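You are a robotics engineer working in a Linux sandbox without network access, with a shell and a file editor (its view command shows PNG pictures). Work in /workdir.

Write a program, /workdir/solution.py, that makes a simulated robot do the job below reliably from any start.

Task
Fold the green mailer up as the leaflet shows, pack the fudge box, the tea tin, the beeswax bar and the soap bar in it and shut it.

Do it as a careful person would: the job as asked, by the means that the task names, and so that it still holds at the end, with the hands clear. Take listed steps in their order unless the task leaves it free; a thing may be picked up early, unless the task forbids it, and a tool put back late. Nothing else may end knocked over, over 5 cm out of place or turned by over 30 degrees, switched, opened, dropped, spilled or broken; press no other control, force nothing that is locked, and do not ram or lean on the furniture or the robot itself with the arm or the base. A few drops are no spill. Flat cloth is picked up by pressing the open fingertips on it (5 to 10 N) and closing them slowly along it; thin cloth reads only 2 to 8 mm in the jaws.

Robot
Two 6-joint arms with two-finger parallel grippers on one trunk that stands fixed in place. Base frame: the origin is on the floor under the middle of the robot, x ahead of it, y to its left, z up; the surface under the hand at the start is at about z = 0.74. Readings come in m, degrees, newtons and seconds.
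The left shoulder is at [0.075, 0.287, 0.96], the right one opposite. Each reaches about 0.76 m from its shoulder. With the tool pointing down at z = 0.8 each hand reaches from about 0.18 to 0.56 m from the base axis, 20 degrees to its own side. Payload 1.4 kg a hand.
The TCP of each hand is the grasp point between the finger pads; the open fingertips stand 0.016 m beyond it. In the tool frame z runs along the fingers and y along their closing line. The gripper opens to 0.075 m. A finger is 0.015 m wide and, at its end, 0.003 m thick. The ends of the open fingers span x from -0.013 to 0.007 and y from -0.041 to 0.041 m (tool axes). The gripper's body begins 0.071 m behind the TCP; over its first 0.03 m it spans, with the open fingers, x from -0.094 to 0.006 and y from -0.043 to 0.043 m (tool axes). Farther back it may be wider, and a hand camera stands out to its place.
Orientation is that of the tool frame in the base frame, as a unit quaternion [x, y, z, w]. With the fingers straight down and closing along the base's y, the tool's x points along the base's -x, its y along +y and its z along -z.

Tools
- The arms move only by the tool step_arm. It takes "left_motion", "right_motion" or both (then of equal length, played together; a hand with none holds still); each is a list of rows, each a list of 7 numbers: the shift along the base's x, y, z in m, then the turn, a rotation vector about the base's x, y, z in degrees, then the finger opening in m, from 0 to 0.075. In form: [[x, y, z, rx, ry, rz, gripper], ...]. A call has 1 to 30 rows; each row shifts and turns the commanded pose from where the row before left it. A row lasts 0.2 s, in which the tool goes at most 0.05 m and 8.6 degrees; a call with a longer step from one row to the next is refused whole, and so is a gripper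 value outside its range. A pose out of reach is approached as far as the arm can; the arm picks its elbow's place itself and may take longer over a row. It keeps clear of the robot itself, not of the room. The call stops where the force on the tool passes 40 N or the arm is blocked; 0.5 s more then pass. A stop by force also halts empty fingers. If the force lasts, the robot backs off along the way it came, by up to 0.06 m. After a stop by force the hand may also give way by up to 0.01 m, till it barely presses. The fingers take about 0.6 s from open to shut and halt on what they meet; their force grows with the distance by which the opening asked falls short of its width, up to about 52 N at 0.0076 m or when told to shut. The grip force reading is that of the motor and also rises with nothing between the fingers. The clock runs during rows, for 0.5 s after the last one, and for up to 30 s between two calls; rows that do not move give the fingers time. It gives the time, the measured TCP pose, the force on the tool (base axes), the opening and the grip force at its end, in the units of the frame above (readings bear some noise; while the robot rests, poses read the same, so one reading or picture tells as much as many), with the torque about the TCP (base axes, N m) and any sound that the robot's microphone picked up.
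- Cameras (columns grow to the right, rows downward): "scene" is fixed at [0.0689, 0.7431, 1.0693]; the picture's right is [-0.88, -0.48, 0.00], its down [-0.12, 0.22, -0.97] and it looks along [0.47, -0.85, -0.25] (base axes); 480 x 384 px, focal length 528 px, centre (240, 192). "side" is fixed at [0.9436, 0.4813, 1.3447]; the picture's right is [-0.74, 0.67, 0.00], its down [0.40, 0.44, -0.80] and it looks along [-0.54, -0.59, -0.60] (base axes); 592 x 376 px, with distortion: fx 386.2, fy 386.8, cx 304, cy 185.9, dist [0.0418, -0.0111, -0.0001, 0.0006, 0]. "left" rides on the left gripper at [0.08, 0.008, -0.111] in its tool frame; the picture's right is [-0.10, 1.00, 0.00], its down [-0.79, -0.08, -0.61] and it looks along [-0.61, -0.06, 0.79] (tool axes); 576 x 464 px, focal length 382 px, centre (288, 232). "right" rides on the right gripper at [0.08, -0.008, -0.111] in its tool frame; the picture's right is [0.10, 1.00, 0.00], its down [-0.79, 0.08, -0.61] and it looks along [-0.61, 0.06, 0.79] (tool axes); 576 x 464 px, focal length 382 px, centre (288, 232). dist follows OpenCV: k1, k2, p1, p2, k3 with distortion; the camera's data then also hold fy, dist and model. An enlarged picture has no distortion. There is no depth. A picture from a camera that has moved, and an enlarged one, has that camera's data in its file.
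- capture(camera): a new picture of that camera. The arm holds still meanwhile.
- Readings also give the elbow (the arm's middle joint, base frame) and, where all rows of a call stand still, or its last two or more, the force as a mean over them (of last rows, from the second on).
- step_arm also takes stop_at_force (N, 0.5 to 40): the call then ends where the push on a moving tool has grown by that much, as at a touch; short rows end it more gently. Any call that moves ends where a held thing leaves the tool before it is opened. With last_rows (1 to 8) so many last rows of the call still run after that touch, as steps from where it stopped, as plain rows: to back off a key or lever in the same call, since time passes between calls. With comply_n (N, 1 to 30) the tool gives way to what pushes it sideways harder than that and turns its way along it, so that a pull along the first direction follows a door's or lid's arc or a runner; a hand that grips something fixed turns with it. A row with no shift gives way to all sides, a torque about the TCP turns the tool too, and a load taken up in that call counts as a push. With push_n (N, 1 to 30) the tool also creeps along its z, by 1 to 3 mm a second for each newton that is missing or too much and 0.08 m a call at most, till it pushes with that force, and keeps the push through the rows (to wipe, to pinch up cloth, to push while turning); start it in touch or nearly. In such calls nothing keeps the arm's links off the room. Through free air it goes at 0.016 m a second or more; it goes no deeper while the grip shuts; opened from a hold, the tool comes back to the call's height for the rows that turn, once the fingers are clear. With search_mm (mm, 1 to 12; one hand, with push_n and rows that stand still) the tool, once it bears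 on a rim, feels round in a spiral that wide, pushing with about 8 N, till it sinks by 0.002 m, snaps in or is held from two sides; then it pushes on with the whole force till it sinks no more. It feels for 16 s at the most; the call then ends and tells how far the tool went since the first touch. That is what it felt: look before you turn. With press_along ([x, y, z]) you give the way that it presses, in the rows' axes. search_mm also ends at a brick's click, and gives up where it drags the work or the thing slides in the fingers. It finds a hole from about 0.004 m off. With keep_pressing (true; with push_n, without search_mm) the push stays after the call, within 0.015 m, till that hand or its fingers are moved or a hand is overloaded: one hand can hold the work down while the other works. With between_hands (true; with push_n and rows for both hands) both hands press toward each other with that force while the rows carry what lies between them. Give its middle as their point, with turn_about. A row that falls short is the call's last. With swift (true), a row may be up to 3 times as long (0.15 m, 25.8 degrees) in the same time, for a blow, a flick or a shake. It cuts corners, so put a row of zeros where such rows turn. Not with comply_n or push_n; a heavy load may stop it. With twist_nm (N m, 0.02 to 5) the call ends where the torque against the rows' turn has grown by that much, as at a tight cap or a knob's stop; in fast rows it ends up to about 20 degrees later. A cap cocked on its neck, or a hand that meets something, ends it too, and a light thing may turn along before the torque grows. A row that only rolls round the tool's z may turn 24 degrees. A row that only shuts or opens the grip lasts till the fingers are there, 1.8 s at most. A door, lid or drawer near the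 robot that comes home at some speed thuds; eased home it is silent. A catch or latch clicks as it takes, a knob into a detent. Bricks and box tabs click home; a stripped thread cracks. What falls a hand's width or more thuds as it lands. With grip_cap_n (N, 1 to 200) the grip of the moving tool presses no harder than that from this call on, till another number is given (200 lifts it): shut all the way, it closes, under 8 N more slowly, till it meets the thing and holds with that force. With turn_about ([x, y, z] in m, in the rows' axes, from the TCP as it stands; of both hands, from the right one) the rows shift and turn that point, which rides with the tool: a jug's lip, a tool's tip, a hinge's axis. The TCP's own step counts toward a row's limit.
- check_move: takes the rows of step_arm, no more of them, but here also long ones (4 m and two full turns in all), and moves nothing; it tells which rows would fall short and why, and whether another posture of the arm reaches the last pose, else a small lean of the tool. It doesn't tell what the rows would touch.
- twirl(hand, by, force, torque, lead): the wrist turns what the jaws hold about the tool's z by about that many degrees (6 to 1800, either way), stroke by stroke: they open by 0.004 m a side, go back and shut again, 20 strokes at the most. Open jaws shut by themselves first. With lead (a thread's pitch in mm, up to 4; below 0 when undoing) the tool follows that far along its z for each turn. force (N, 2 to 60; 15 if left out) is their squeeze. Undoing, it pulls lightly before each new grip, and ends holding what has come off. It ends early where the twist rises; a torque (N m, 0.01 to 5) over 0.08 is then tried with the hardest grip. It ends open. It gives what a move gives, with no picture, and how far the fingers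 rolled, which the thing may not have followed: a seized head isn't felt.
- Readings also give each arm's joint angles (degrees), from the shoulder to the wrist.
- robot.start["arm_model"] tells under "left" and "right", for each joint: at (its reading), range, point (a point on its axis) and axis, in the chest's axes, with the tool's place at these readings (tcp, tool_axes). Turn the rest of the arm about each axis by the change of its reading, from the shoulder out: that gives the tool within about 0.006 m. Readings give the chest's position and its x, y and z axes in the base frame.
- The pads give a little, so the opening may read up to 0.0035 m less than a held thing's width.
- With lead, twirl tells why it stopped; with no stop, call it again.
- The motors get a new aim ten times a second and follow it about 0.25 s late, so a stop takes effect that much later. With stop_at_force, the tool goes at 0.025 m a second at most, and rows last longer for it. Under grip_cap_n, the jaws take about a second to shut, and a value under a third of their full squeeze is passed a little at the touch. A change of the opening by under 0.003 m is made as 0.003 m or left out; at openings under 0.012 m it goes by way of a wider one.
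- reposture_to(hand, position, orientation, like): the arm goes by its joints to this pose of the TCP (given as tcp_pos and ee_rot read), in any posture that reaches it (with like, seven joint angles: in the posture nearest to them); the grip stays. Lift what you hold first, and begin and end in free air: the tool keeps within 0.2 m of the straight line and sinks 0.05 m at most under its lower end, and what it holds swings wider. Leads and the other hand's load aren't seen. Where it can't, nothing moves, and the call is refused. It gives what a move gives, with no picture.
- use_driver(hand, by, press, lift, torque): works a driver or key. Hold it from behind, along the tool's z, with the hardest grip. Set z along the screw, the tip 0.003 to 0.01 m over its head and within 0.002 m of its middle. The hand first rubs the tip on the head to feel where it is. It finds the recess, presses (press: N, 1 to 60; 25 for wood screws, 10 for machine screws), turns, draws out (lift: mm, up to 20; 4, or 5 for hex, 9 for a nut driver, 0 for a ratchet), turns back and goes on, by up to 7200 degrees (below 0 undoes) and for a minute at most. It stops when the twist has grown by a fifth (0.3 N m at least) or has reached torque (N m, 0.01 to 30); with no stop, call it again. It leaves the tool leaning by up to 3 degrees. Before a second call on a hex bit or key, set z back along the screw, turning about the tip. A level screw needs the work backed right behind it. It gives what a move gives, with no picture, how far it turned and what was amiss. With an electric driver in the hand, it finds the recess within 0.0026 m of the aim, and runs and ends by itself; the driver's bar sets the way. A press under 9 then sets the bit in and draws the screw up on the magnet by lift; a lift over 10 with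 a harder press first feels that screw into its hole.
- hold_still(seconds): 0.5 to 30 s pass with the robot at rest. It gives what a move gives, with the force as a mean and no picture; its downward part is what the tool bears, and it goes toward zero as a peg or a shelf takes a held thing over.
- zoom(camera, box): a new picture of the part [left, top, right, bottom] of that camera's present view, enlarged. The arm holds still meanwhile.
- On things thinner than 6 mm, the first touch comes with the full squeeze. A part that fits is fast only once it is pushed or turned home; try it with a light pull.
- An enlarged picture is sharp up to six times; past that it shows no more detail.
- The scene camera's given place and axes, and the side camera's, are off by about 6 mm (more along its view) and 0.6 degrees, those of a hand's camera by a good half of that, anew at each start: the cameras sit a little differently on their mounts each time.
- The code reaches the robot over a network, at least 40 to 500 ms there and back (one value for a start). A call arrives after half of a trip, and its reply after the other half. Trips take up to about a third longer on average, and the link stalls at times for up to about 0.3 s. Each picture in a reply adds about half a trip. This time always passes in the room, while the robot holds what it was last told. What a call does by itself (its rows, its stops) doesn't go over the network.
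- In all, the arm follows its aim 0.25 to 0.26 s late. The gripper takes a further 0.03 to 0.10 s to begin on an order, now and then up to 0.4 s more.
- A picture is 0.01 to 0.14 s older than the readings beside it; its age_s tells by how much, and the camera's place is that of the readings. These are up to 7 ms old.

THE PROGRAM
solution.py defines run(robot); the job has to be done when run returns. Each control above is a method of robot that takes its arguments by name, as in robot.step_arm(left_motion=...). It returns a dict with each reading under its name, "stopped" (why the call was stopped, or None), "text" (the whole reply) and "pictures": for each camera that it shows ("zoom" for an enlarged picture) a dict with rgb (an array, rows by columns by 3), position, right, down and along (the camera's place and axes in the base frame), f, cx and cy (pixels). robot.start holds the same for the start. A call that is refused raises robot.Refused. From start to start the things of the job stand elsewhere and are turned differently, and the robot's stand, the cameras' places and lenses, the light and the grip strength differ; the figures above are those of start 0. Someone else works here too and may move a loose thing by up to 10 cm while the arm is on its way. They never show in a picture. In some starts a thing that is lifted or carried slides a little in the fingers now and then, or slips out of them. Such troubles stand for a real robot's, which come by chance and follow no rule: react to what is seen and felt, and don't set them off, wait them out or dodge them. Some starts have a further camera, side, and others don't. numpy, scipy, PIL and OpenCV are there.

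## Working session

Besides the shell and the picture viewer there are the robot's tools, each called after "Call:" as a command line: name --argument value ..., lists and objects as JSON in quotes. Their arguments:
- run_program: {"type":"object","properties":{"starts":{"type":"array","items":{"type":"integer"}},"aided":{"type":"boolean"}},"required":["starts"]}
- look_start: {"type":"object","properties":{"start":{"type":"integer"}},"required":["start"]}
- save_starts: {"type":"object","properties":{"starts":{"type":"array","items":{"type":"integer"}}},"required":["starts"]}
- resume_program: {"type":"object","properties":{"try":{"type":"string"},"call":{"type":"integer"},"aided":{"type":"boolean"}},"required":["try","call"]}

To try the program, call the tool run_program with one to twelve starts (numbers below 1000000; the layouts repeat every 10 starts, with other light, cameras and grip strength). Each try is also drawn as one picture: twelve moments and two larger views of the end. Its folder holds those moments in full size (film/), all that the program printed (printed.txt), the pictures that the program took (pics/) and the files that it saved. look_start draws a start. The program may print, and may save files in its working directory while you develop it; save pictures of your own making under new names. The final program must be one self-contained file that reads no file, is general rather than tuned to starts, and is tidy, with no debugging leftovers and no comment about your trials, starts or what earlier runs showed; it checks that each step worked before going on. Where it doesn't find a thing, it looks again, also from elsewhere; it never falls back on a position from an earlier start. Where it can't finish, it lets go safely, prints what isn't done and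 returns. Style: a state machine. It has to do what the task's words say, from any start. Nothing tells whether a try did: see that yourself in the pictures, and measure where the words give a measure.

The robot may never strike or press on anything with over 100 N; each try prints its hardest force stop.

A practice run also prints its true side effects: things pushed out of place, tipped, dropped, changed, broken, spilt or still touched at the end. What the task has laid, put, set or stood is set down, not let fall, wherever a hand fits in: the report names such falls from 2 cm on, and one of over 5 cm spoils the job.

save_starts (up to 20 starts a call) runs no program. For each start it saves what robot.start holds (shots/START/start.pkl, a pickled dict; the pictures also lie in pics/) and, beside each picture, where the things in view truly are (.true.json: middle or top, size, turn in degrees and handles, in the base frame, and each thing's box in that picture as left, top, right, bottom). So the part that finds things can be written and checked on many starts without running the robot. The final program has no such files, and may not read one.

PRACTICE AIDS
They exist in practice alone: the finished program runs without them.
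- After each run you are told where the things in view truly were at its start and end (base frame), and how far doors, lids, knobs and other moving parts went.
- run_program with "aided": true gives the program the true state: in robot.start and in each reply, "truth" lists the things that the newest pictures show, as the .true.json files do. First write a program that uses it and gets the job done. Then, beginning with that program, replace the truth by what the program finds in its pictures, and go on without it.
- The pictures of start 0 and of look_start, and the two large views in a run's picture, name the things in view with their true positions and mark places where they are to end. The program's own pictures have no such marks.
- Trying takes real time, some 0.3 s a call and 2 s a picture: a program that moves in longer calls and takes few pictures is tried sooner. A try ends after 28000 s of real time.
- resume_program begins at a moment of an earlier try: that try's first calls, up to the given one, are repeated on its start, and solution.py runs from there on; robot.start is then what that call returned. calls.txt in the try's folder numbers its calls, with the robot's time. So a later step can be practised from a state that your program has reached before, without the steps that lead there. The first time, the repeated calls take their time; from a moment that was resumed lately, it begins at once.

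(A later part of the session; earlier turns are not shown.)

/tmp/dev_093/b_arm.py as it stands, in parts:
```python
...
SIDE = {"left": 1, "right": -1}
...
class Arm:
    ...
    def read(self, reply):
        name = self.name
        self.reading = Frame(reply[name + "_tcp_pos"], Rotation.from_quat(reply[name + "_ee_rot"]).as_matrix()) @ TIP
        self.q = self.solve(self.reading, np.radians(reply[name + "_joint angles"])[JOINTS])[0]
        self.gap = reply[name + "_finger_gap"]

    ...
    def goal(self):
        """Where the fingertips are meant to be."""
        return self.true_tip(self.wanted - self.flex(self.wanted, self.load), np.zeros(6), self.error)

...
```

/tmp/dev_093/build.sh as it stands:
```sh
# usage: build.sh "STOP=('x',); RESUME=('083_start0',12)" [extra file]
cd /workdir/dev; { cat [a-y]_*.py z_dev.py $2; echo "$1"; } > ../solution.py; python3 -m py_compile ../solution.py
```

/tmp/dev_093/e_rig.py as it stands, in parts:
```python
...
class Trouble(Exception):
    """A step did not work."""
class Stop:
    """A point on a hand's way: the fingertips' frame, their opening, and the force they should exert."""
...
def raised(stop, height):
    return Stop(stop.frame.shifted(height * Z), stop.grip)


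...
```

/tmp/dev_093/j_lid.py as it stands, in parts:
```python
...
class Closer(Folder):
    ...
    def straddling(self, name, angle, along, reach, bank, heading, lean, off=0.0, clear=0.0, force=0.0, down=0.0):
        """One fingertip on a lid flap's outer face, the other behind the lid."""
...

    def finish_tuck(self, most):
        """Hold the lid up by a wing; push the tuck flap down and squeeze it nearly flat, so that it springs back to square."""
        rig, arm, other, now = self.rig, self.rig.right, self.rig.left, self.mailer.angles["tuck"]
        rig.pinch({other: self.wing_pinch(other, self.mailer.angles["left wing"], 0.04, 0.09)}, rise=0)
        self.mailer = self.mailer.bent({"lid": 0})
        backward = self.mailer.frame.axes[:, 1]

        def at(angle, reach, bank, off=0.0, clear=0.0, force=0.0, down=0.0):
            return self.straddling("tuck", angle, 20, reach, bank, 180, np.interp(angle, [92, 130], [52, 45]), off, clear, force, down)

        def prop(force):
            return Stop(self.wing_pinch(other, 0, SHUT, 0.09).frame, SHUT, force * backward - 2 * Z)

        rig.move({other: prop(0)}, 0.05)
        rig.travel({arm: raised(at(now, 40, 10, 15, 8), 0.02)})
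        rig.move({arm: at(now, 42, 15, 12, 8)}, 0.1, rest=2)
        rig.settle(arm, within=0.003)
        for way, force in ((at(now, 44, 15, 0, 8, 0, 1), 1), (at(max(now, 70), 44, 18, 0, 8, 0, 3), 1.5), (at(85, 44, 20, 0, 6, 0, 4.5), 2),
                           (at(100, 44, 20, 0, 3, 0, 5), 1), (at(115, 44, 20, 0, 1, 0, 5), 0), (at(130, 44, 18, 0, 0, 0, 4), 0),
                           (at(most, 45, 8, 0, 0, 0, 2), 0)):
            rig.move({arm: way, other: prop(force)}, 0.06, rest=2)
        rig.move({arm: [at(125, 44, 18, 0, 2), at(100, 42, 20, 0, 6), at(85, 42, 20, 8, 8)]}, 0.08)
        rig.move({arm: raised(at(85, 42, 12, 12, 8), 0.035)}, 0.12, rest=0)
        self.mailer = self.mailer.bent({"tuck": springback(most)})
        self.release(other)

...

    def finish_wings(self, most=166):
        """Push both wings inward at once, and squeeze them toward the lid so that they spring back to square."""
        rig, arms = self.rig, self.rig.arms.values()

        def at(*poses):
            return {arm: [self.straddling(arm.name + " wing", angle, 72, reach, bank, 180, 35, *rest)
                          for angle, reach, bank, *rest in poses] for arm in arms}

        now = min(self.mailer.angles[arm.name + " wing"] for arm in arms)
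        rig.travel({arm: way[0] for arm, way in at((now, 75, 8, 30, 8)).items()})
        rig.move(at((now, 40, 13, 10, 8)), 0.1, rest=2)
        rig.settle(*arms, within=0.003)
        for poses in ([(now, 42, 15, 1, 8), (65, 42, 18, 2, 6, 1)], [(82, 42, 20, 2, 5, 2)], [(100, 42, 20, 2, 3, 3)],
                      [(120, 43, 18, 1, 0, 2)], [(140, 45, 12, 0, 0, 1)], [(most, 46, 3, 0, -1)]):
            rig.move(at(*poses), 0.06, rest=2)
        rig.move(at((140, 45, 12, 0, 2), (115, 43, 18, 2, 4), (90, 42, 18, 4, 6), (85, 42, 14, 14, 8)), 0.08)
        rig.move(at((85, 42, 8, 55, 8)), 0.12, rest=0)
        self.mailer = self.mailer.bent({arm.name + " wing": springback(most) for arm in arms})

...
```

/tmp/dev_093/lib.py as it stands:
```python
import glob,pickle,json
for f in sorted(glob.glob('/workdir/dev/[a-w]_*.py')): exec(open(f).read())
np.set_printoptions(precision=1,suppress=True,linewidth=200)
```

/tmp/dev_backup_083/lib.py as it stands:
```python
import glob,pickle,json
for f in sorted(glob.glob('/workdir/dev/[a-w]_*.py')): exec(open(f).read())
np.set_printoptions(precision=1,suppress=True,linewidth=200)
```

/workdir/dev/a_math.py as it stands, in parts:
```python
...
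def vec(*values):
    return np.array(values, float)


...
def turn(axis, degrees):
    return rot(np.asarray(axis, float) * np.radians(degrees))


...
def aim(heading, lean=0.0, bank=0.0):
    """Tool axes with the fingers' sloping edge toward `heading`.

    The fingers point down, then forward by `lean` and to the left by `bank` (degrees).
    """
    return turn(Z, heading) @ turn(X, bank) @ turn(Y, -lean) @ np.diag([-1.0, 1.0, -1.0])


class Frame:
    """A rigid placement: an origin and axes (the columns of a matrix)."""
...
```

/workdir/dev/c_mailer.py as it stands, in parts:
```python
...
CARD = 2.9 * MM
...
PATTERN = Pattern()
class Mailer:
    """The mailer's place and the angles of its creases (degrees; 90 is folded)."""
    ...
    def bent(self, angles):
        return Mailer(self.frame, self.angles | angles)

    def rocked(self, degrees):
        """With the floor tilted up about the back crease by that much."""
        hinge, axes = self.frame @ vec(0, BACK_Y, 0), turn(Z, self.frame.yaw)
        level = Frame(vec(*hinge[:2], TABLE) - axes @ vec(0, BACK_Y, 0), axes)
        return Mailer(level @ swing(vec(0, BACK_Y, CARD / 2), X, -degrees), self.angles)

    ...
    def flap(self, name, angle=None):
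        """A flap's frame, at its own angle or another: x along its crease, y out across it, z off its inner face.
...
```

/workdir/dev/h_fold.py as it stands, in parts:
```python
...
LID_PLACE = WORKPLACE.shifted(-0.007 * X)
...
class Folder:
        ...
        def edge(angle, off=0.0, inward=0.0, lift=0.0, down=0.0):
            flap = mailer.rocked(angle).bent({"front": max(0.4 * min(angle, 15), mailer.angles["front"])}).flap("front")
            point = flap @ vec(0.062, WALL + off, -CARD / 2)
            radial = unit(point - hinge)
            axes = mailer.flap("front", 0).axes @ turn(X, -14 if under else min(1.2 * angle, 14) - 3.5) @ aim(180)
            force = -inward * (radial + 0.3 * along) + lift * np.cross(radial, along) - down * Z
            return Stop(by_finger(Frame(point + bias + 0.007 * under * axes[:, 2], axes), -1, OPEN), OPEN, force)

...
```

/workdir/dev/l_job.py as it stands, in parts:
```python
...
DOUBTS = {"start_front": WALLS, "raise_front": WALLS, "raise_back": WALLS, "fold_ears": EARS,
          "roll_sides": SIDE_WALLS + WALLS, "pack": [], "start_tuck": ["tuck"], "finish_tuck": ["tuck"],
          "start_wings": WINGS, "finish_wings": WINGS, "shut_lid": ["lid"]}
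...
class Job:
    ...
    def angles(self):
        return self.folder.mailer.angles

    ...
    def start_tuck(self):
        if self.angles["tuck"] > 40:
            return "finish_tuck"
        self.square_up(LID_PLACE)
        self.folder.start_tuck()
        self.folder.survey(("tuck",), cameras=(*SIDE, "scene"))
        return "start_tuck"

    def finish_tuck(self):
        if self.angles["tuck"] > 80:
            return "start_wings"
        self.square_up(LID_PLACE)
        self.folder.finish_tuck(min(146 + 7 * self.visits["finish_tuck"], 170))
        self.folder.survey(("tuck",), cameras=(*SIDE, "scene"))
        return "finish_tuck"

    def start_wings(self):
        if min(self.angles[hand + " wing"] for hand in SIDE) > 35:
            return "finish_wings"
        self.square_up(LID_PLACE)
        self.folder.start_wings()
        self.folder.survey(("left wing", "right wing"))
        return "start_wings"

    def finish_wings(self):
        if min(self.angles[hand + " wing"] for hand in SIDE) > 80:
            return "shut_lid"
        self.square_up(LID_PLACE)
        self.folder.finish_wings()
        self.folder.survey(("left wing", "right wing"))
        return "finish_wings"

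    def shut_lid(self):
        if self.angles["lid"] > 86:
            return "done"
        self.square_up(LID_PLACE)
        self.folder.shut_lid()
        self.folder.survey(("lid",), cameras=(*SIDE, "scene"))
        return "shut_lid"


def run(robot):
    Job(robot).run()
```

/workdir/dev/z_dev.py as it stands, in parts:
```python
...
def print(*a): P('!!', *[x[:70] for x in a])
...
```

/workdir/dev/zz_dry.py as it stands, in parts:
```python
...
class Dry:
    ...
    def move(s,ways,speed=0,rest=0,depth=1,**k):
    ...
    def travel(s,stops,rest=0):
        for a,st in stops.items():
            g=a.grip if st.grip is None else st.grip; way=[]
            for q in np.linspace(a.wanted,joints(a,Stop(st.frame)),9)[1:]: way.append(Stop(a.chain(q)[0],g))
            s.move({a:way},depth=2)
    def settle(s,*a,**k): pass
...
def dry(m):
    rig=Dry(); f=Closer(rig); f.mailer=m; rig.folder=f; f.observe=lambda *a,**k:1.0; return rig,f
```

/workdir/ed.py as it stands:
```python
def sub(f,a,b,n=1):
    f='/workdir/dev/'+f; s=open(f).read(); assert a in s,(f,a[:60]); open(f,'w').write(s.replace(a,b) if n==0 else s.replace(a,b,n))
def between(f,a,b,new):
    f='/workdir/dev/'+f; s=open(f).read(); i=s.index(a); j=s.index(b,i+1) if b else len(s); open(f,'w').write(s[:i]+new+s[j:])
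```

```bash
cd /workdir; cat dev/zz_check.py | head -90; ./lv 095_start47 694 752 260 | sed -E 's/ (LbE|LfE|RbE|RfE|[LR]inner|[LR]top|[LR]outer)=[-0-9()]+//g' | grep -E "finish_tuck r|finish_wings|see" | cut -c1-210
```

```text
exec(open('/workdir/dev/lib.py').read())
class Rb: pass
_r=Rb(); _r.start=pickle.load(open('/workdir/shots/0/start.pkl','rb')); rig=Rig(_r); L,R=rig.left,rig.right
def _box(lo,hi,d=.006):
    g=np.stack(np.meshgrid(*[np.linspace(a,b,max(2,int((b-a)/d)+1)) for a,b in zip(lo,hi)]),-1).reshape(-1,3)
    return g[(np.isclose(g,lo)|np.isclose(g,hi)).any(1)]
def _cyl(x,r,z0,z1): return np.array([(x+r*np.cos(a),r*np.sin(a),z) for a in np.linspace(0,6.28,20) for z in np.arange(z0,z1,.008)])
_parts={'rail':_box((-.096,-.05,-.106),(.008,.05,-.074)),'motor':_cyl(-.044,.028,-.16,-.106),
 'stalk':_box((-.016,-.004,-.131),(.075,.004,-.123)),'cam':_box((.072,-.024,-.149),(.108,.024,-.113))}
_zs=np.r_[0:.02:.002,.02:.09:.005]
import functools
@functools.lru_cache(None)
def fing(gap):
    back=np.interp(_zs,[0,.018,.046,.066,.088],[-.006,-.022,-.05,-.094,-.094]); th=np.interp(_zs,[0,.018,.046,.066,.088],[.0025,.006,.012,.022,.022])
    return np.array([(x,s*(gap/2+y),-z) for z,b,t in zip(_zs,back,th) for x in np.linspace(b,.006,int((.006-b)/.005)+2) for y in (0,t) for s in (1,-1)])
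_g=np.stack(np.meshgrid(np.arange(-.25,.25,.002),np.arange(-.14,.32,.002)),-1).reshape(-1,2); _o=PATTERN.panel_at(_g)
_trees=[cKDTree(np.c_[_g[_o==k],np.full((_o==k).sum(),CARD/2)]) for k in range(len(PATTERN.names))]
_caps=np.array([(-1,-3,-13,9,4,28,45),(23,3,73,42,-3,153,33),(-2,0,193,40,0,215,54),(74,-1,-6,57,-1,12,30),(-22,4,43,72,0,19,29),(3,1,-9,-5,4,15,33),(-82,-50,-85,-82,50,-85,17),(-12,-42,-85,-12,42,-85,19),(-48,0,-148,-48,0,-110,27),(85,0,-131,95,0,-131,22),(-45,10,-66,-2,2,-10,12),(-45,-10,-66,-2,-2,-10,12)])*MM
_capn=['fore','fore2','fore3','j5','l4','wrist','railend','rail','motor','cam','fing','fing']; _link=[0,0,0,1,1,2,3,3,3,3,3,3]; NH=6
def joints(arm,stop):
    if not hasattr(stop,'q'):
        reach=stop.frame.origin-arm.points[0]
        stop.q,miss=arm.posture(stop.frame)
        stop.slack=-np.degrees(miss/.05) if miss>.0002 else np.degrees(min(np.abs(stop.q[:,None]-arm.range).min(),stop.q[2]-np.radians(50)))
    return stop.q
def caps(arm,q,gap=0):
    tip,pts,lines=arm.chain(q); wc=tip@vec(-.0439,0,-.1824)
    y=lines[3]; z=unit(pts[2]-pts[3]); z=unit(z-y*(z@y)); F=Frame(pts[3],np.c_[np.cross(y,z),y,z])
    z=unit(np.cross(lines[3],lines[4])); z*=np.sign(z@(pts[3]-wc)); W=Frame(wc,np.c_[np.cross(y,z),y,z])
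    z=-tip.axes[:,2]; x=lines[4]; fr=[F,W,Frame(wc,np.c_[x,np.cross(z,x),z]),tip]
    out=np.array([fr[k]@c[:6].reshape(2,3) for k,c in zip(_link,_caps)]); out[-2]+=tip.axes[:,1]*gap/2; out[-1]-=tip.axes[:,1]*gap/2
    return out
def segdist(p1,q1,p2,q2):
    d1,d2,r=q1-p1,q2-p2,p1-p2; a=(d1*d1).sum(-1)+1e-12; e=(d2*d2).sum(-1)+1e-12; f=(d2*r).sum(-1); c=(d1*r).sum(-1); b=(d1*d2).sum(-1)
    s=np.clip((b*f-c*e)/(a*e-b*b+1e-15),0,1); t=np.clip((b*s+f)/e,0,1); s=np.clip((b*t-c)/a,0,1)
    return np.linalg.norm(p1+d1*s[...,None]-p2-d2*t[...,None],axis=-1)
def cq(arm,stop):
    q=joints(arm,stop); return q+arm.jacobian(q)[1].T@stop.load/STIFFNESS
def apart(arm,stop,other):
    """(guard distance on commanded poses, true distance) in mm"""
    oa=L if arm is R else R; out=[]
    for f in (cq,joints):
        a,b=caps(arm,f(arm,stop),stop.grip or 0),caps(oa,f(oa,other),other.grip or 0); d=segdist(a[:,None,0],a[:,None,1],b[None,:,0],b[None,:,1])-_caps[:,6,None]-_caps[:,6]
        if f is cq: d[NH:,NH:]=9
        i,j=np.unravel_index(d.argmin(),d.shape); out.append((round(d.min()*1000),_capn[i]+'/'+_capn[j]))
    return min(out)
def cloud(stop,gap=None,skip=0.0):
    gap=stop.grip if stop.grip is not None else gap or 0; f=fing(round(gap,3)); f=f[f[:,2]<=-skip]
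    return {k:stop.frame@v for k,v in ({'finger':f}|_parts).items()}
def check(arm,stop,m,other=None,skip=0.0,lim=15,tag='',quiet=False,ignore=()):
    c=cloud(stop,skip=skip); near=[]; cp=caps(arm,joints(arm,stop))[:NH]
    axis=np.concatenate([np.linspace(a,b,6) for a,b in cp])
    allp=np.vstack([*c.values(),axis]); names=np.r_[np.repeat(list(c),[len(v) for v in c.values()]),np.repeat(_capn[:NH],6)]; rad=np.r_[np.zeros(len(allp)-6*NH),np.repeat(_caps[:NH,6],6)]
    for k,F in enumerate(m.panels()):
        if PATTERN.names[k] in ignore: continue
        loc=F.inverse()@allp; lo,hi=PATTERN.outlines[k].min(0),PATTERN.outlines[k].max(0)
        sel=np.nonzero((np.abs(loc[:,2])<rad+lim*MM+.003)&(loc[:,:2]>lo-lim*MM-rad[:,None]).all(1)&(loc[:,:2]<hi+lim*MM+rad[:,None]).all(1))[0]
        if len(sel):
            d=(_trees[k].query(loc[sel])[0]-rad[sel])*1000-1.5
            if d.min()<lim: near.append((round(d.min()),PATTERN.names[k],str(names[sel[d.argmin()]])))
    body=(np.hypot(np.maximum(allp[:,0]-.162,0),np.maximum(allp[:,2]-.85,0))-rad).min()*1000
    cc=caps(arm,cq(arm,stop),stop.grip or 0); ax=np.concatenate([np.linspace(a,b,6) for a,b in cc]); body=min(body,(np.hypot(np.maximum(ax[:,0]-.162,0),np.maximum(ax[:,2]-.85,0))-np.repeat(_caps[:,6],6)).min()*1000)
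    table=(allp[:,2]-rad)[names!='finger'].min()*1000-740; sl=stop.slack
    q=cq(arm,stop); sl=min(sl,np.degrees(min((q-arm.range[:,0]).min(),(arm.range[:,1]-q).min())))
    od=apart(arm,stop,other) if other is not None else (99,'')
    if not quiet: print(f'{str(tag):10s} slack {sl:5.0f} body {body:4.0f} table {table:4.0f} other {od[0]:4.0f} {od[1]}',*[f'{d}:{p}/{n}' for d,p,n in sorted(near)])
    return sl,body,table,od[0],sorted(near)
M0=Frame((.39,0,TABLE),turn(Z,-90))
def margin(arm,stop,m,other=None,skip=.02,ignore=(),slackw=1.5,otherm=15,lim=30):
    sl,body,table,od,near=check(arm,stop,m,other,skip=skip,lim=lim,quiet=True,ignore=ignore)
    return min([sl*slackw,body,table,od-otherm,lim]+[n[0] for n in near[:1]])
def opt(f,lo,hi,n=400,seed=0,x0=None):
    rng=np.random.default_rng(seed); lo,hi=np.array(lo,float),np.array(hi,float)
    pop=[(f(*x),tuple(x)) for x in list(rng.uniform(lo,hi,(n//3,len(lo))))+([np.array(x0,float)] if x0 is not None else [])]
    for k in range(n-n//3):
        pop.sort(reverse=True); x=np.clip(np.array(pop[int(rng.integers(4))][1])+rng.normal(0,1,len(lo))*(hi-lo)*.13*(1.15-k/(n-n//3)),lo,hi); pop.append((f(*x),tuple(x)))
    s,x=max(pop); return round(s,1),[int(round(v)) for v in x]
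def anneal(f,x0,step,n=400,seed=0):
    rng=np.random.default_rng(seed); x=np.array(x0,float); s=f(x); step=np.array(step,float)
    for k in range(n):
        y=x+rng.normal(0,1,len(x))*step*(1.1-k/n)*(rng.random(len(x))<max(.35,1.5/len(x))); t=f(y)
        if t>s: x,s=y,t
    return round(s,1),[int(round(v)) for v in x]
def softmin(v,T=4): v=np.array(v,float); return v.min()-T*np.log(np.exp(-(v-v.min())/T).sum())
 [703] .finish_tuck r [19.5 63.9 227.3] m[-1 -1 0] r0 g33.1 F6 | 371 -4 741 -90.0 tuck=50 back=89
 [704] .finish_tuck r [19.5 63.4 215.9] m[0 3 -2] r1 g44.1 P[0 0 0] F8 ; l [-130.9 70.2 157.4] m[-1 0 3] r0 g2.0 P[1 1 -3] F3 | 371 -4 741 -90.0 tuck=58
 [705] .finish_tuck r [19.5 61.1 204.5] m[-1 5 2] r2 g52.6 P[-1 -1 -3] F4 ; l [-130.5 73.8 157.3] m[0 4 3] r1 g2.0 P[0 1 -2] F2 | 375 -2 742 -92.0 Lwing=2 tuck=74
 [706] .finish_tuck r [20.9 56. 189.8] m[1 3 -1] r1 g55.4 P[-1 0 -4] F5 ; l [-130.5 75.7 157.1] m[0 5 2] r2 g2.0 P[0 1 -2] F2 | 376 -2 741 -93.0 tuck=95 Lwing=3 back=89
 [707] .finish_tuck r [21.7 52.9 179.9] m[2 2 0] r1 g51.5 P[0 0 -5] F5 ; l [-130.5 75.9 157.3] m[0 6 3] r2 g2.0 P[0 0 -2] F2 | 376 -2 741 -93.0 tuck=108 Lwing=3 back=89
 [708] .finish_tuck r [22.3 50. 166.8] m[2 -2 -3] r2 g45.6 P[0 0 -5] F6 ; l [-130. 75. 157.3] m[0 5 3] r2 g2.0 P[-1 -1 -2] F3 | 377 -2 741 -92.0 tuck=123 Lwing=2 back=90
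 [709] .finish_tuck r [22.5 51.9 161. ] m[3 -2 -1] r2 g38.2 P[-1 1 -4] F7 ; l [-129.8 74.8 157.3] m[0 5 3] r2 g2.0 P[-1 -1 -2] F3 | 376 -2 741 -93.0 tuck=135 Lwing=3 back=90
 [710] .finish_tuck r [22.3 55.2 153.7] m[2 -5 0] r2 g23.4 P[-1 1 -3] F6 ; l [-130. 74.4 157.5] m[0 4 3] r2 g2.0 P[0 -1 -2] F2 | 374 -1 741 -93.0 tuck=156 Lwing=3 back=90
 [711] .finish_tuck r [19.7 55.3 197.9] m[0 0 -1] r1 g52.6 F2 | 375 -1 741 -93.0 tuck=84 Lwing=3
 [712] .finish_tuck r [21.3 58.8 241.9] m[1 3 1] r0 g52.6 F10 | 374 -1 741 -93.0 Lwing=3 tuck=84 back=90
 see 378 2 -93 t0 err [4 3] 0 sh 0.53 front=88 back=90 tuck=85
 see 383 3 -93 t0 err [5 5] -0 sh 0.55 front=88 back=91 tuck=85 Lwing=46 Rwing=45
== finish_wings @737
 [739] .finish_wings travel lr | 378 -2 741 -93.0 Rwing=46 Lwing=47
 [740] .finish_wings l [-129.6 59.6 138.6] m[0 1 2] r1 g30.8 F5 ; r [129.1 56.7 138.8] m[-1 -1 2] r0 g30.8 F3 | 378 -2 741 -93.0 Rwing=46 Lwing=47
 [741] .finish_wings l [-111.6 50.8 137.9] m[-1 2 2] r1 g46.4 P[1 -1 0] F5 ; r [110.3 49.3 138.2] m[-1 0 2] r0 g46.4 P[0 -1 0] F3 | 378 -2 741 -93.0 Rwing=68 Lwing=62 lid=3
 [742] .finish_wings l [-97.7 48.3 137.4] m[0 2 1] r1 g49.5 P[2 0 0] F3 ; r [97. 45.3 138.4] m[-1 -1 2] r0 g49.5 P[-1 0 0] F5 | 378 -2 741 -93.0 Rwing=87 Lwing=81 lid=3 tuck=84
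 [743] .finish_wings l [-84.2 46.5 137.9] m[1 2 2] r1 g49.5 P[3 1 0] F7 ; r [82.7 45.3 138. ] m[-2 0 2] r1 g49.5 P[-2 0 0] F4 | 378 -2 741 -93.0 Rwing=106 Lwing=100 tuck=84
 [744] .finish_wings l [-74.5 49. 138.1] m[-3 4 2] r1 g41.7 P[3 1 -1] F7 ; r [72.1 48.9 139.4] m[1 4 3] r1 g42.5 P[-3 1 -1] F6 | 378 -2 741 -93.0 Rwing=125 Lwing=117 tuck=84
 [745] .finish_wings l [-65. 53.1 137.1] m[-5 4 1] r1 g32.4 P[3 1 -1] F6 ; r [63.1 53.6 138.2] m[3 4 2] r1 g32.0 P[-1 -1 0] F5 | 377 -3 741 -92.0 Rwing=142 Lwing=136 tuck=84
 [746] .finish_wings l [-55.5 59.7 136.9] m[-3 2 0] r0 g10.9 F5 ; r [54. 58.9 137.6] m[1 1 1] r0 g12.9 F5 | 377 -2 741 -92.0 Lwing=169 Rwing=168 tuck=84 back=90
 [747] .finish_wings l [-109.9 47.7 133.8] m[0 0 -2] r0 g52.3 F6 ; r [108.1 47.9 137.4] m[-2 0 1] r0 g52.3 F5 | 377 -6 741 -94.0 Rwing=92 Lwing=92
 [748] .finish_wings l [-155.3 50.1 136.1] m[-1 0 0] r1 g46.4 F4 ; r [152.6 50.2 137.6] m[-1 0 1] r1 g46.8 F5 | 377 -6 741 -94.0 Rwing=92 Lwing=92
 see 382 -2 -93 t0 err [5 4] 1 sh 0.54 front=88 back=91 tuck=84 Lwing=90 Rwing=92
== finish_wings @752
```

View /workdir/runs/080_start0/film.png

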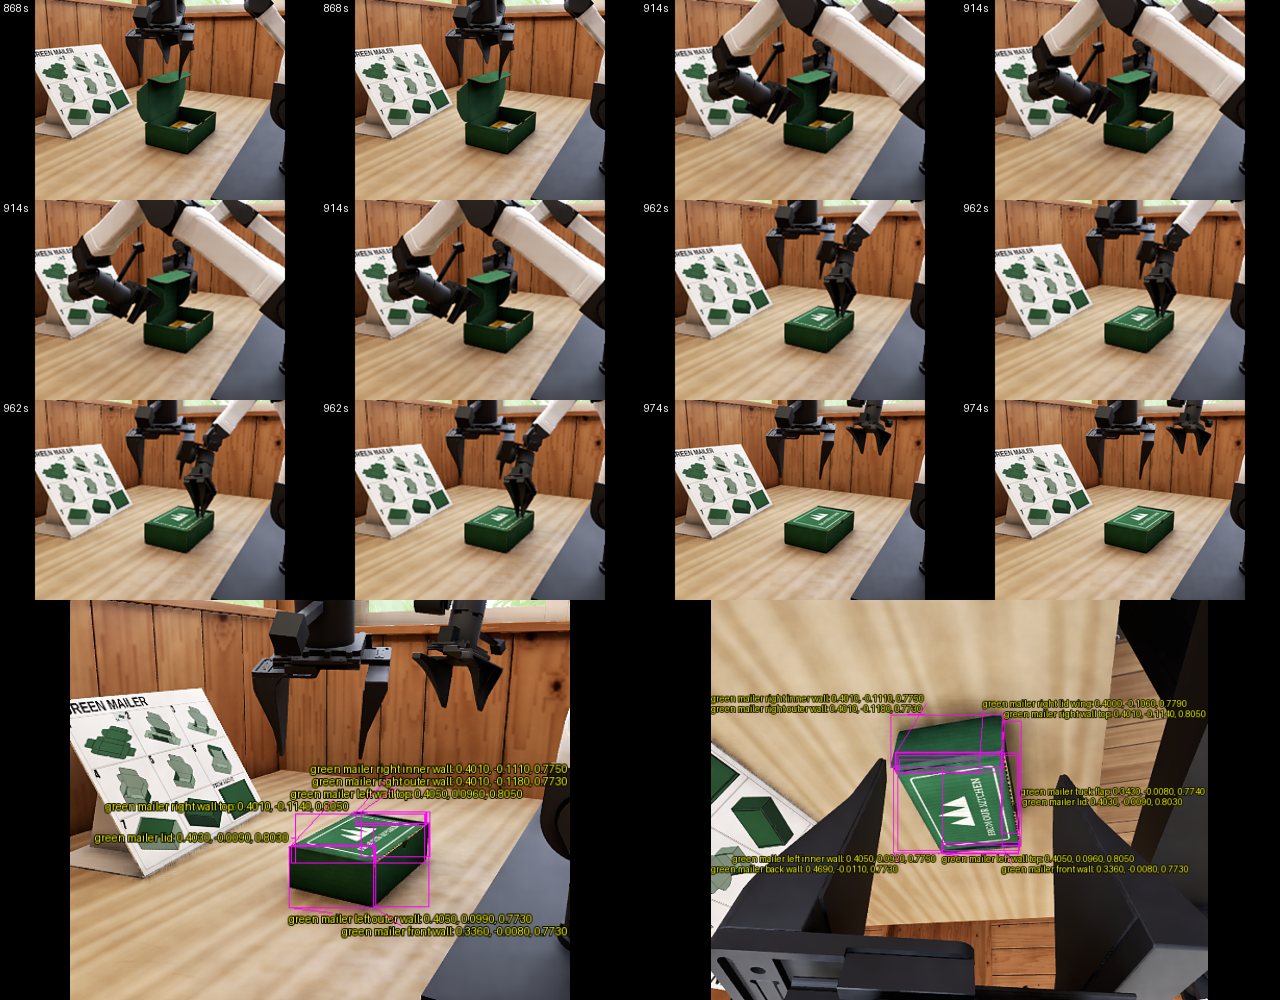

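```bash
cd /workdir; grep -n -i -E "latch|catch" dev/*.py notes* *.md 2>/dev/null | head; grep -E "heard|stopped" runs/080_start0/log.txt | tail -5 | cut -c1-150; sed -n '1,12p' runs/080_start0/log.txt | cut -c1-260; tail -3 runs/080_start0/log.txt | cut -c1-300
```

```text
see [403.7  -2.2 740. ] -91.2 tilt 0.2 sh 0.50 front=88 back=91 tuck=99(98) Lfront ear=87 Lback ear=85 Louter=92(90) Ltop=86(81) Linner=101(99) Lwing=87(88) Rfront ear=90 Rback ear=89(90) Router=91(90) Rtop=85(81) Rinner=91(98) Rwing=89(89) 0.2s
[461] travel r [403, -9, 741] -91.0  tuck=98 lid=2 Rwing=89 Lwing=88 Rtop=81 back=90 Rback ear=90 Rinner=98 Router=90 Ltop=81
[462] r at [ 21.7  52.  191.1] miss [ 1.7  0.2 -2.8] r0 g42.8 [403, -9, 741] -91.0  tuck=98 lid=2 Rwing=89 Lwing=88 Rtop=81 back=90 Rback ear=90 Rinner=98 Router=90 Ltop=81
[464] r at [ 20.   34.2 174.5] miss [-0.   3.1  1.2] r1 g31.1 P [ 0.3 -0.9 -3.2] [403, -9, 741] -91.0  tuck=127 lid=9 Rwing=89 Lwing=88 Rtop=81 back=91 Rinner=98 Rback ear=90 Router=90 Ltop=81
[465] r at [ 20.5   6.7 161.2] miss [ 0.5 10.1  7.2] r3 g31.3 P [-1.  -1.  -4.7] [403, -9, 741] -91.0  tuck=129 lid=24 Rwing=89 Rtop=81 Lwing=88 back=91 Rinner=98 Router=90 front=90 Rback ear=90
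[466] r at [ 20.5 -26.6 130.8] miss [0.5 3.1 5.7] r1 g31.5 P [-2.5  1.4 -6.2] [403, -9, 741] -91.0  tuck=127 lid=48 Rwing=89 Rtop=81 front=90 Rinner=98 Router=90 Lwing=88 back=91 Rback ear=90
[467] r at [ 20.2 -40.3 108.6] miss [ 0.2 -3.  -2.7] r1 g31.3 P [-0.7  0.6 -3. ] [403, -9, 741] -91.0  tuck=123 lid=63 Rwing=89 front=90 Rtop=81 Rinner=98 Router=90 Rback ear=90 back=91 Lwing=88
[468] r at [ 20.3 -46.8  89.9] miss [ 0.3 -4.7 -8.4] r2 g31.3 P [ 3.9 -4.   2.5] [403, -9, 741] -91.0  tuck=121 lid=74 front=90 Rwing=89 Rtop=81 Rinner=98 Router=90 Rback ear=90 back=91 Lwing=89
[469] r at [ 20.5 -48.7  78.7] miss [ 0.5 -3.3 -6.3] r1 g30.9 P [ 1.9 -2.8  0.2] [403, -9, 741] -91.0  tuck=120 front=90 lid=80 Rwing=89 Rtop=81 Rinner=98 Router=90 Rback ear=90 back=91 Lwing=89
[470] r at [ 23.5 -52.8  82.5] miss [ 3.5 -4.  -8.8] r3 g29.8 P [ 0.1 -0.  -0.4] [403, -9, 741] -91.0  tuck=98 lid=85 front=89 Rwing=89 Rtop=81 Rinner=98 Router=90 Rback ear=90 back=91 Lwing=89
[471] r at [ 23.2 -50.9  72.1] miss [  3.2  -8.2 -10.7] r3 g13.9 P [ 0.6  0.9 -1. ] [403, -9, 741] -91.0  tuck=97 front=89 lid=91 Rtop=81 Rwing=89 Rinner=98 Router=90 Rback ear=90 back=91 Lwing=89
[472] r at [ 22.7 -52.   70.5] miss [ 2.7 -8.2 -3.3] r3 g13.7 P [-1.2  1.5 -7.1] [403, -9, 741] -91.0  tuck=97 front=89 lid=91 Rtop=81 Rwing=89 Rinner=98 Router=90 Rback ear=90 back=91 Lwing=89
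see [404.6  -4.1 740.2] -91.6 tilt 0.2 sh 0.29 front=94(89) back=91 lid=91(90) tuck=88(97) Lfront ear=87 Lback ear=84 Louter=94(90) Ltop=85(81) Linner=101(98) Lwing=87(89) Rfront ear=90 Rback ear=89(90) Router=90(90) Rtop=85(81) Rinner=91(98) Rwing=89(89) 0.2s
see [405.4  -9.8 740. ] -91.5 tilt 0.1 sh 0.43 front=88(89) back=90(91) lid=92(90) tuck=88(97) Lfront ear=87 Lback ear=84 Louter=90(90) Ltop=85(81) Linner=101(98) Lwing=87(89) Rfront ear=90 Rback ear=89 Router=90(90) Rtop=85(81) Rinner=91(98) Rwing=90(89) 0.1s
checkpoint shut call 480
```

```bash
cd /workdir; cp -r dev /tmp/dev_095; python3 - <<'E'
from ed import *
between('j_lid.py','    def finish_tuck(self, most):','    def start_wings','')
between('j_lid.py','    def shut_lid(self):',None,'''    def shut_lid(self):
        """Push the tuck flap in while the lid swings, squeeze it, and guide it behind the front wall.

        The flap is bent no further than needed, since it is its spring that holds the lid shut.
        """
        rig, arm, start = self.rig, self.rig.right, self.mailer
        lid, tuck = start.angles["lid"], start.angles["tuck"]

        def corner(lid, tuck=113, reach=29, bank=28, off=0.0, clear=0.0, force=0.0, down=2.5):
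            self.mailer = start.bent({"lid": lid})
            return self.straddling("tuck", tuck, 20, reach, bank, 180, np.interp(lid, [5, 30], [52, 42]), off, clear, force, down)

        def pushed(lid_share, tuck_share, *pose):
            return corner(lid + lid_share * max(44 - lid, 8), tuck + tuck_share * (113 - tuck), *pose)

        rig.travel({arm: raised(corner(lid, tuck, 36, 12, 12, 8, 0, 0), 0.03)})
        rig.move({arm: corner(lid, tuck, 36, 15, 10, 8, 0, 0)}, 0.1, rest=2)
        rig.settle(arm, within=0.002)
        for way in ([(0, 0, 36, 16, 0, 8, 0, 1), (0.3, 0.1, 36, 18, 0, 8, 0, 1.5)], [(0.58, 0.27, 35, 20, 0, 7, 1, 2)],
                    [(0.78, 0.5, 33, 22, 0, 5, 2, 2)], [(0.92, 0.76, 31, 25, 0, 2, 2, 2.5)], [(1, 1)]):
            rig.move({arm: [pushed(*pose) for pose in way]}, 0.06, rest=2)
        for angle in (52, 59, 65, 71):
            if angle > self.mailer.angles["lid"]:
                rig.move({arm: corner(angle)}, 0.06, rest=2)
        if (arm.tip.origin - arm.goal.origin)[2] > 0.012:
            raise Trouble("a flap has caught on a wall")
        self.mailer = start
        rig.move({arm: [self.on_lid(73, 45, 0.04, 4), self.on_lid(74, 65, 0.04, 4), self.on_lid(75, 78, 0.03, 4)]}, 0.06, rest=2)
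        self.press_home()

    def on_lid(self, lid, bank, gap, down):
        """One fingertip on the lid near its front edge."""
        mailer = self.mailer.rocked(0).bent({"lid": lid, "tuck": 95})
        flush = mailer.flap("tuck", 0)
        axes, tip = flush.axes @ turn(X, -90 - bank), flush @ vec(0.02, -0.027, -CARD / 2)
        stop = Stop(Frame(tip + gap / 2 * (flush.axes @ turn(X, -bank))[:, 2], axes @ aim(180, 42)), gap, -down * Z)
        stop.mailer = mailer
        return stop

    def press_home(self):
        rig, arm = self.rig, self.rig.right
        for lid, down in ((80, 5), (85, 7), (90, 12), (90, 18)):
            rig.move({arm: self.on_lid(lid, lid + 6, 0.014, down)}, 0.05, rest=2)
        clear = self.on_lid(86, 92, 0.014, 0)
        rig.move({arm: [self.on_lid(90, 96, 0.014, 0), clear]}, 0.05, rest=2)
        rig.move({arm: raised(clear, 0.08)}, 0.1, rest=0)
        self.mailer = self.mailer.bent({"lid": 90, "tuck": 90})

    def press_lid(self):
        """Press down a lid whose flaps are in the box already."""
        over = self.on_lid(75, 81, 0.014, 0)
        self.rig.travel({self.rig.right: raised(over, 0.05)})
        self.rig.move({self.rig.right: over}, 0.08)
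        self.press_home()
''')
sub('j_lid.py','def finish_wings(self, most=166)','def finish_wings(self, most=156)')
between('l_job.py','    def finish_tuck(self):','    def start_wings','')
sub('l_job.py','            return "finish_tuck"\n','            return "start_wings"\n')
sub('l_job.py',' "finish_tuck": ["tuck"],','')
sub('l_job.py','for hand in SIDE) > 80:','for hand in SIDE) > 76:')
sub('l_job.py','        self.folder.shut_lid()\n','        self.folder.press_lid() if self.angles["lid"] > 72 else self.folder.shut_lid()\n')
E
cat > /tmp/p.py <<'E'
def patch(job): job.state = 'start_wings'
E
cat > /tmp/d.py <<'E'
exec(open('/workdir/dev/zz_dry.py').read())
for lid,tuck in ((-8,52),(45,67)):
    m=Mailer(LID_PLACE,{n:90 for n in PATTERN.names[1:]}|{'lid':lid,'tuck':tuck,'left wing':87,'right wing':87}); rig,f=dry(m); rig.cards=False
    f.shut_lid(); print()
rig,f=dry(m); rig.cards=False; f.press_lid()
E
python3 /tmp/d.py 2>&1 | tail -42; cd dev;  sh build.sh "RESUME=('095_start47',694); TRIES=2" /tmp/p.py
```

```text
shut_lid:97 r
shut_lid:97 r
shut_lid:97 r
shut_lid:97 r
shut_lid:100 r
shut_lid:100 r
shut_lid:100 r
shut_lid:100 r
shut_lid:104 r
press_home:119 r
press_home:119 r
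press_home:119 r
press_home:119 r
press_home:121 r
press_home:122 r

shut_lid:92 r
shut_lid:93 r
shut_lid:97 r
shut_lid:97 r
shut_lid:97 r
shut_lid:97 r
shut_lid:97 r
shut_lid:100 r
shut_lid:100 r
shut_lid:100 r
shut_lid:104 r
press_home:119 r
press_home:119 r
press_home:119 r
press_home:119 r
press_home:121 r
press_home:122 r

press_lid:128 r
press_lid:129 r
press_home:119 r
press_home:119 r
press_home:119 r
press_home:119 r
press_home:121 r
press_home:122 r
```

Call:
resume_program --try "095_start47" --call 694 --aided true

```text
start 47: the program ran to its end; ended at 1372 s after 63 calls; force stops 2, the hardest at 55 N; side effects: gift mailer lid is still touched; picture: runs/096_start47/film.png
truly, at the start (base frame, m): green mailer middle [0.447, 0.058, 0.741], turned -152.0 degrees; fudge box middle [0.37, 0.423, 0.749], turned -87.0 degrees; green mailer inside top [0.449, 0.055, 0.743], turned -152.0 degrees; tea tin middle [0.438, 0.31, 0.749], turned 106.0 degrees; beeswax bar middle [0.401, -0.364, 0.748], turned -67.0 degrees; soap bar middle [0.297, -0.304, 0.749], turned -134.0 degrees; green mailer right back ear middle [0.375, -0.091, 0.741], turned to 0.0 degrees (shut 90.0, open 0.0); green mailer right inner wall middle [0.264, -0.041, 0.741], turned to 0.0 degrees (shut 90.0, open 0.0); green mailer right wall top middle [0.294, -0.025, 0.741], turned to 0.0 degrees (shut 90.0, open 0.0); green mailer right outer wall middle [0.324, -0.008, 0.741], turned to 0.0 degrees (shut 90.0, open 0.0); green mailer right lid wing middle [0.435, -0.171, 0.741], turned to 0.0 degrees (shut 90.0, open 0.0); green mailer right front ear middle [0.283, 0.079, 0.741], turned to -0.0 degrees (shut 90.0, open 0.0); green mailer back wall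 middle [0.494, -0.028, 0.741], turned to -0.0 degrees (shut 90.0, open 0.0); green mailer front wall middle [0.401, 0.144, 0.741], turned to 0.0 degrees (shut 90.0, open 0.0); green mailer lid middle [0.54, -0.113, 0.741], turned to 0.0 degrees (shut 90.0, open 0.0); green mailer tuck flap middle [0.585, -0.194, 0.741], turned to -0.0 degrees (shut 90.0, open 0.0)
truly, at the end (base frame, m): green mailer middle [0.413, -0.014, 0.741], turned -89.0 degrees; fudge box middle [0.407, 0.041, 0.752], turned -176.0 degrees; tea tin middle [0.402, -0.016, 0.752], turned -180.0 degrees; beeswax bar middle [0.458, -0.018, 0.751], turned 91.0 degrees; soap bar middle [0.414, -0.079, 0.752], turned 179.0 degrees; green mailer left front ear middle [0.375, 0.09, 0.771], turned to 89.6 degrees (shut 90.0, open 0.0); green mailer left wall top middle [0.411, 0.091, 0.805], turned to 80.9 degrees (shut 90.0, open 0.0); green mailer left lid wing middle [0.409, 0.083, 0.782], turned to 89.0 degrees (shut 90.0, open 0.0); green mailer left inner wall middle [0.411, 0.087, 0.775], turned to 98.4 degrees (shut 90.0, open 0.0); green mailer tuck flap middle [0.323, -0.016, 0.794], turned to 29.3 degrees (shut 90.0, open 0.0); green mailer left outer wall middle [0.411, 0.094, 0.773], turned to 89.6 degrees (shut 90.0, open 0.0); green mailer front wall middle [0.347, -0.016, 0.773], turned to 91.2 degrees (shut 90.0, open 0.0); green mailer lid middle [0.413, -0.014, 0.806], turned to 87.6 degrees (shut 90.0, open 0.0); green mailer left back ear middle [0.447, 0.091, 0.771], turned to 89.6 degrees (shut 90.0, open 0.0); green mailer back wall middle [0.479, -0.013, 0.773], turned to 91.2 degrees (shut 90.0, open 0.0); green mailer right lid wing middle [0.412, -0.112, 0.782], turned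 to 89.0 degrees (shut 90.0, open 0.0)
truly, parts that move: green mailer right back ear turns from 90 (shut) to 0 (open) degrees: 0 at the start, -16.9 to 148.2 on the way, 89.6 at the end; green mailer right inner wall turns from 90 (shut) to 0 (open) degrees: 0 at the start, 0 to 110.1 on the way, 97.7 at the end; green mailer right wall top turns from 90 (shut) to 0 (open) degrees: 0 at the start, 0 to 97.9 on the way, 81.6 at the end; green mailer right outer wall turns from 90 (shut) to 0 (open) degrees: 0 at the start, 0 to 90.5 on the way, 89.6 at the end; green mailer right lid wing turns from 90 (shut) to 0 (open) degrees: 0 at the start, -4.5 to 156.1 on the way, 89 at the end; green mailer right front ear turns from 90 (shut) to 0 (open) degrees: -0 at the start, -35.6 to 152.2 on the way, 89.6 at the end; green mailer back wall turns from 90 (shut) to 0 (open) degrees: -0 at the start, -0 to 92 on the way, 91.2 at the end; green mailer front wall turns from 90 (shut) to 0 (open) degrees: 0 at the start, 0 to 132.8 on the way, 91.2 at the end
```

```bash
cd /workdir; ./lv 096 694 900 260 | sed -E 's/ (LbE|LfE|RbE|RfE|[LR]inner|[LR]top|[LR]outer)=[-0-9()]+//g' | grep -vE "\.(pinch|start_wings|stand_back|finish_wings)" | cut -c1-190
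```

```text
 see 382 -2 -90 t0 err [5 3] -0 sh 0.56 front=87 back=91 tuck=50 Lwing=45 Rwing=45
== start_wings @711
== finish_wings @711
 see 383 1 -91 t0 err [5 5] -0 sh 0.56 front=87 back=91 tuck=50 Lwing=81 Rwing=82
== finish_wings @726
== shut_lid @726
 [727] .shut_lid travel r | 378 -4 741 -91.0 tuck=49 Rwing=83 Lwing=82 back=89
 [728] .shut_lid r [21.5 64.7 225.5] m[1 0 3] r1 g29.6 F2 | 378 -4 741 -91.0 tuck=49 Rwing=83 Lwing=82 back=89
 [730] .shut_lid r [20.8 29.8 206.4] m[1 5 3] r1 g40.6 P[-1 0 -2] F5 | 378 -4 741 -91.0 tuck=58 lid=12 Rwing=83 Lwing=82 back=91
 [731] .shut_lid r [20.7 -1.6 188. ] m[1 2 4] r1 g43.7 P[-1 0 -5] F6 | 378 -4 741 -91.0 tuck=82 lid=18 Rwing=83 Lwing=82 back=91 front=90
 [732] .shut_lid r [20.7 -16.9 167.6] m[1 1 5] r0 g43.7 P[-1 2 -6] F5 | 378 -4 741 -91.0 tuck=92 lid=29 Rwing=84 Lwing=84 front=90 back=91
 [733] .shut_lid r [21.1 -28. 148.8] m[1 -6 4] r1 g37.8 P[-2 4 -8] F5 | 378 -4 741 -91.0 tuck=96 lid=40 Rwing=87 front=90 Lwing=87 back=91
 [734] stopped in row 3 (right hand): the held thing left the tool (reset) [0.1, 0.1, 0.3] [-0.8, 0.2, 1.3]
 [735] .shut_lid r [22.1 -32.7 127.1] m[2 -11 -8] r3 g32.8 P[1 1 -1] F4 | 395 -4 741 -88.0 tuck=72 lid=57 Rwing=88 front=90 Lwing=88
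 [736] .shut_lid r [24.7 -40. 114.4] m[5 -9 -8] r3 g32.8 P[-1 2 -3] F3 | 395 -4 741 -88.0 tuck=71 lid=64 front=90 Rwing=88 Lwing=88
 [737] .shut_lid r [25.9 -45.5 100.1] m[6 -8 -10] r3 g32.8 P[0 2 -2] F4 | 395 -4 741 -88.0 tuck=69 lid=70 front=90 Rwing=89 Lwing=89
 [738] .shut_lid r [26.8 -50. 86.6] m[7 -8 -12] r3 g32.8 P[0 0 -1] F4 | 395 -4 741 -88.0 tuck=66 front=90 lid=76 Rwing=89 Lwing=89
 [739] .shut_lid r [26.7 -53.3 74. ] m[7 -9 -14] r3 g32.8 P[0 0 -1] F3 | 395 -4 741 -88.0 tuck=65 front=90 lid=82 Rwing=89
 [740] .shut_lid r [30.6 -56.5 79.6] m[11 -8 -12] r4 g29.6 P[-1 0 0] F5 | 395 -4 741 -88.0 tuck=51 front=90 lid=86 Rwing=89 back=91
 [741] .press_home r [31.1 -52.2 78.1] m[11 -10 -5] r4 g14.4 P[-3 1 -6] F9 | 394 -4 741 -89.0 tuck=44 front=90 lid=87 Rwing=89 back=91
 [742] .press_home r [29.9 -52.6 76.5] m[10 -9 2] r3 g14.0 P[-5 2 -12] F17 | 394 -4 741 -89.0 tuck=36 front=91 lid=87 Rwing=89 back=91
 [743] .press_home r [29.3 -52.5 75.6] m[9 -9 10] r3 g14.0 P[-8 2 -22] F27 | 394 -4 741 -89.0 tuck=29 front=91 lid=88 Rwing=89 back=91
 [744] .press_home r [29.5 -53.8 73.1] m[9 -10 8] r3 g14.0 P[-7 2 -27] F30 | 394 -4 741 -89.0 tuck=26 front=91 lid=88 Rwing=89 back=91
 [745] .press_home r [22. -45.4 76.7] m[2 -2 4] r1 g14.4 F2 | 401 1 741 -89.0 tuck=41 front=91 lid=87 Rwing=89 back=91
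 [746] .press_home r [22.1 -45.9 153. ] m[2 -2 0] r1 g14.4 F4 | 401 1 741 -89.0 tuck=42 lid=57 Rwing=88 front=91 Lwing=88
 see 405 3 -89 t0 err [4 2] -0 sh 0.43 front=92 back=91 lid=57 tuck=91 Lwing=85(88) Rwing=88
== shut_lid @750
!! shut lid: the left hand has not got the card
STOPPED at shut_lid
```

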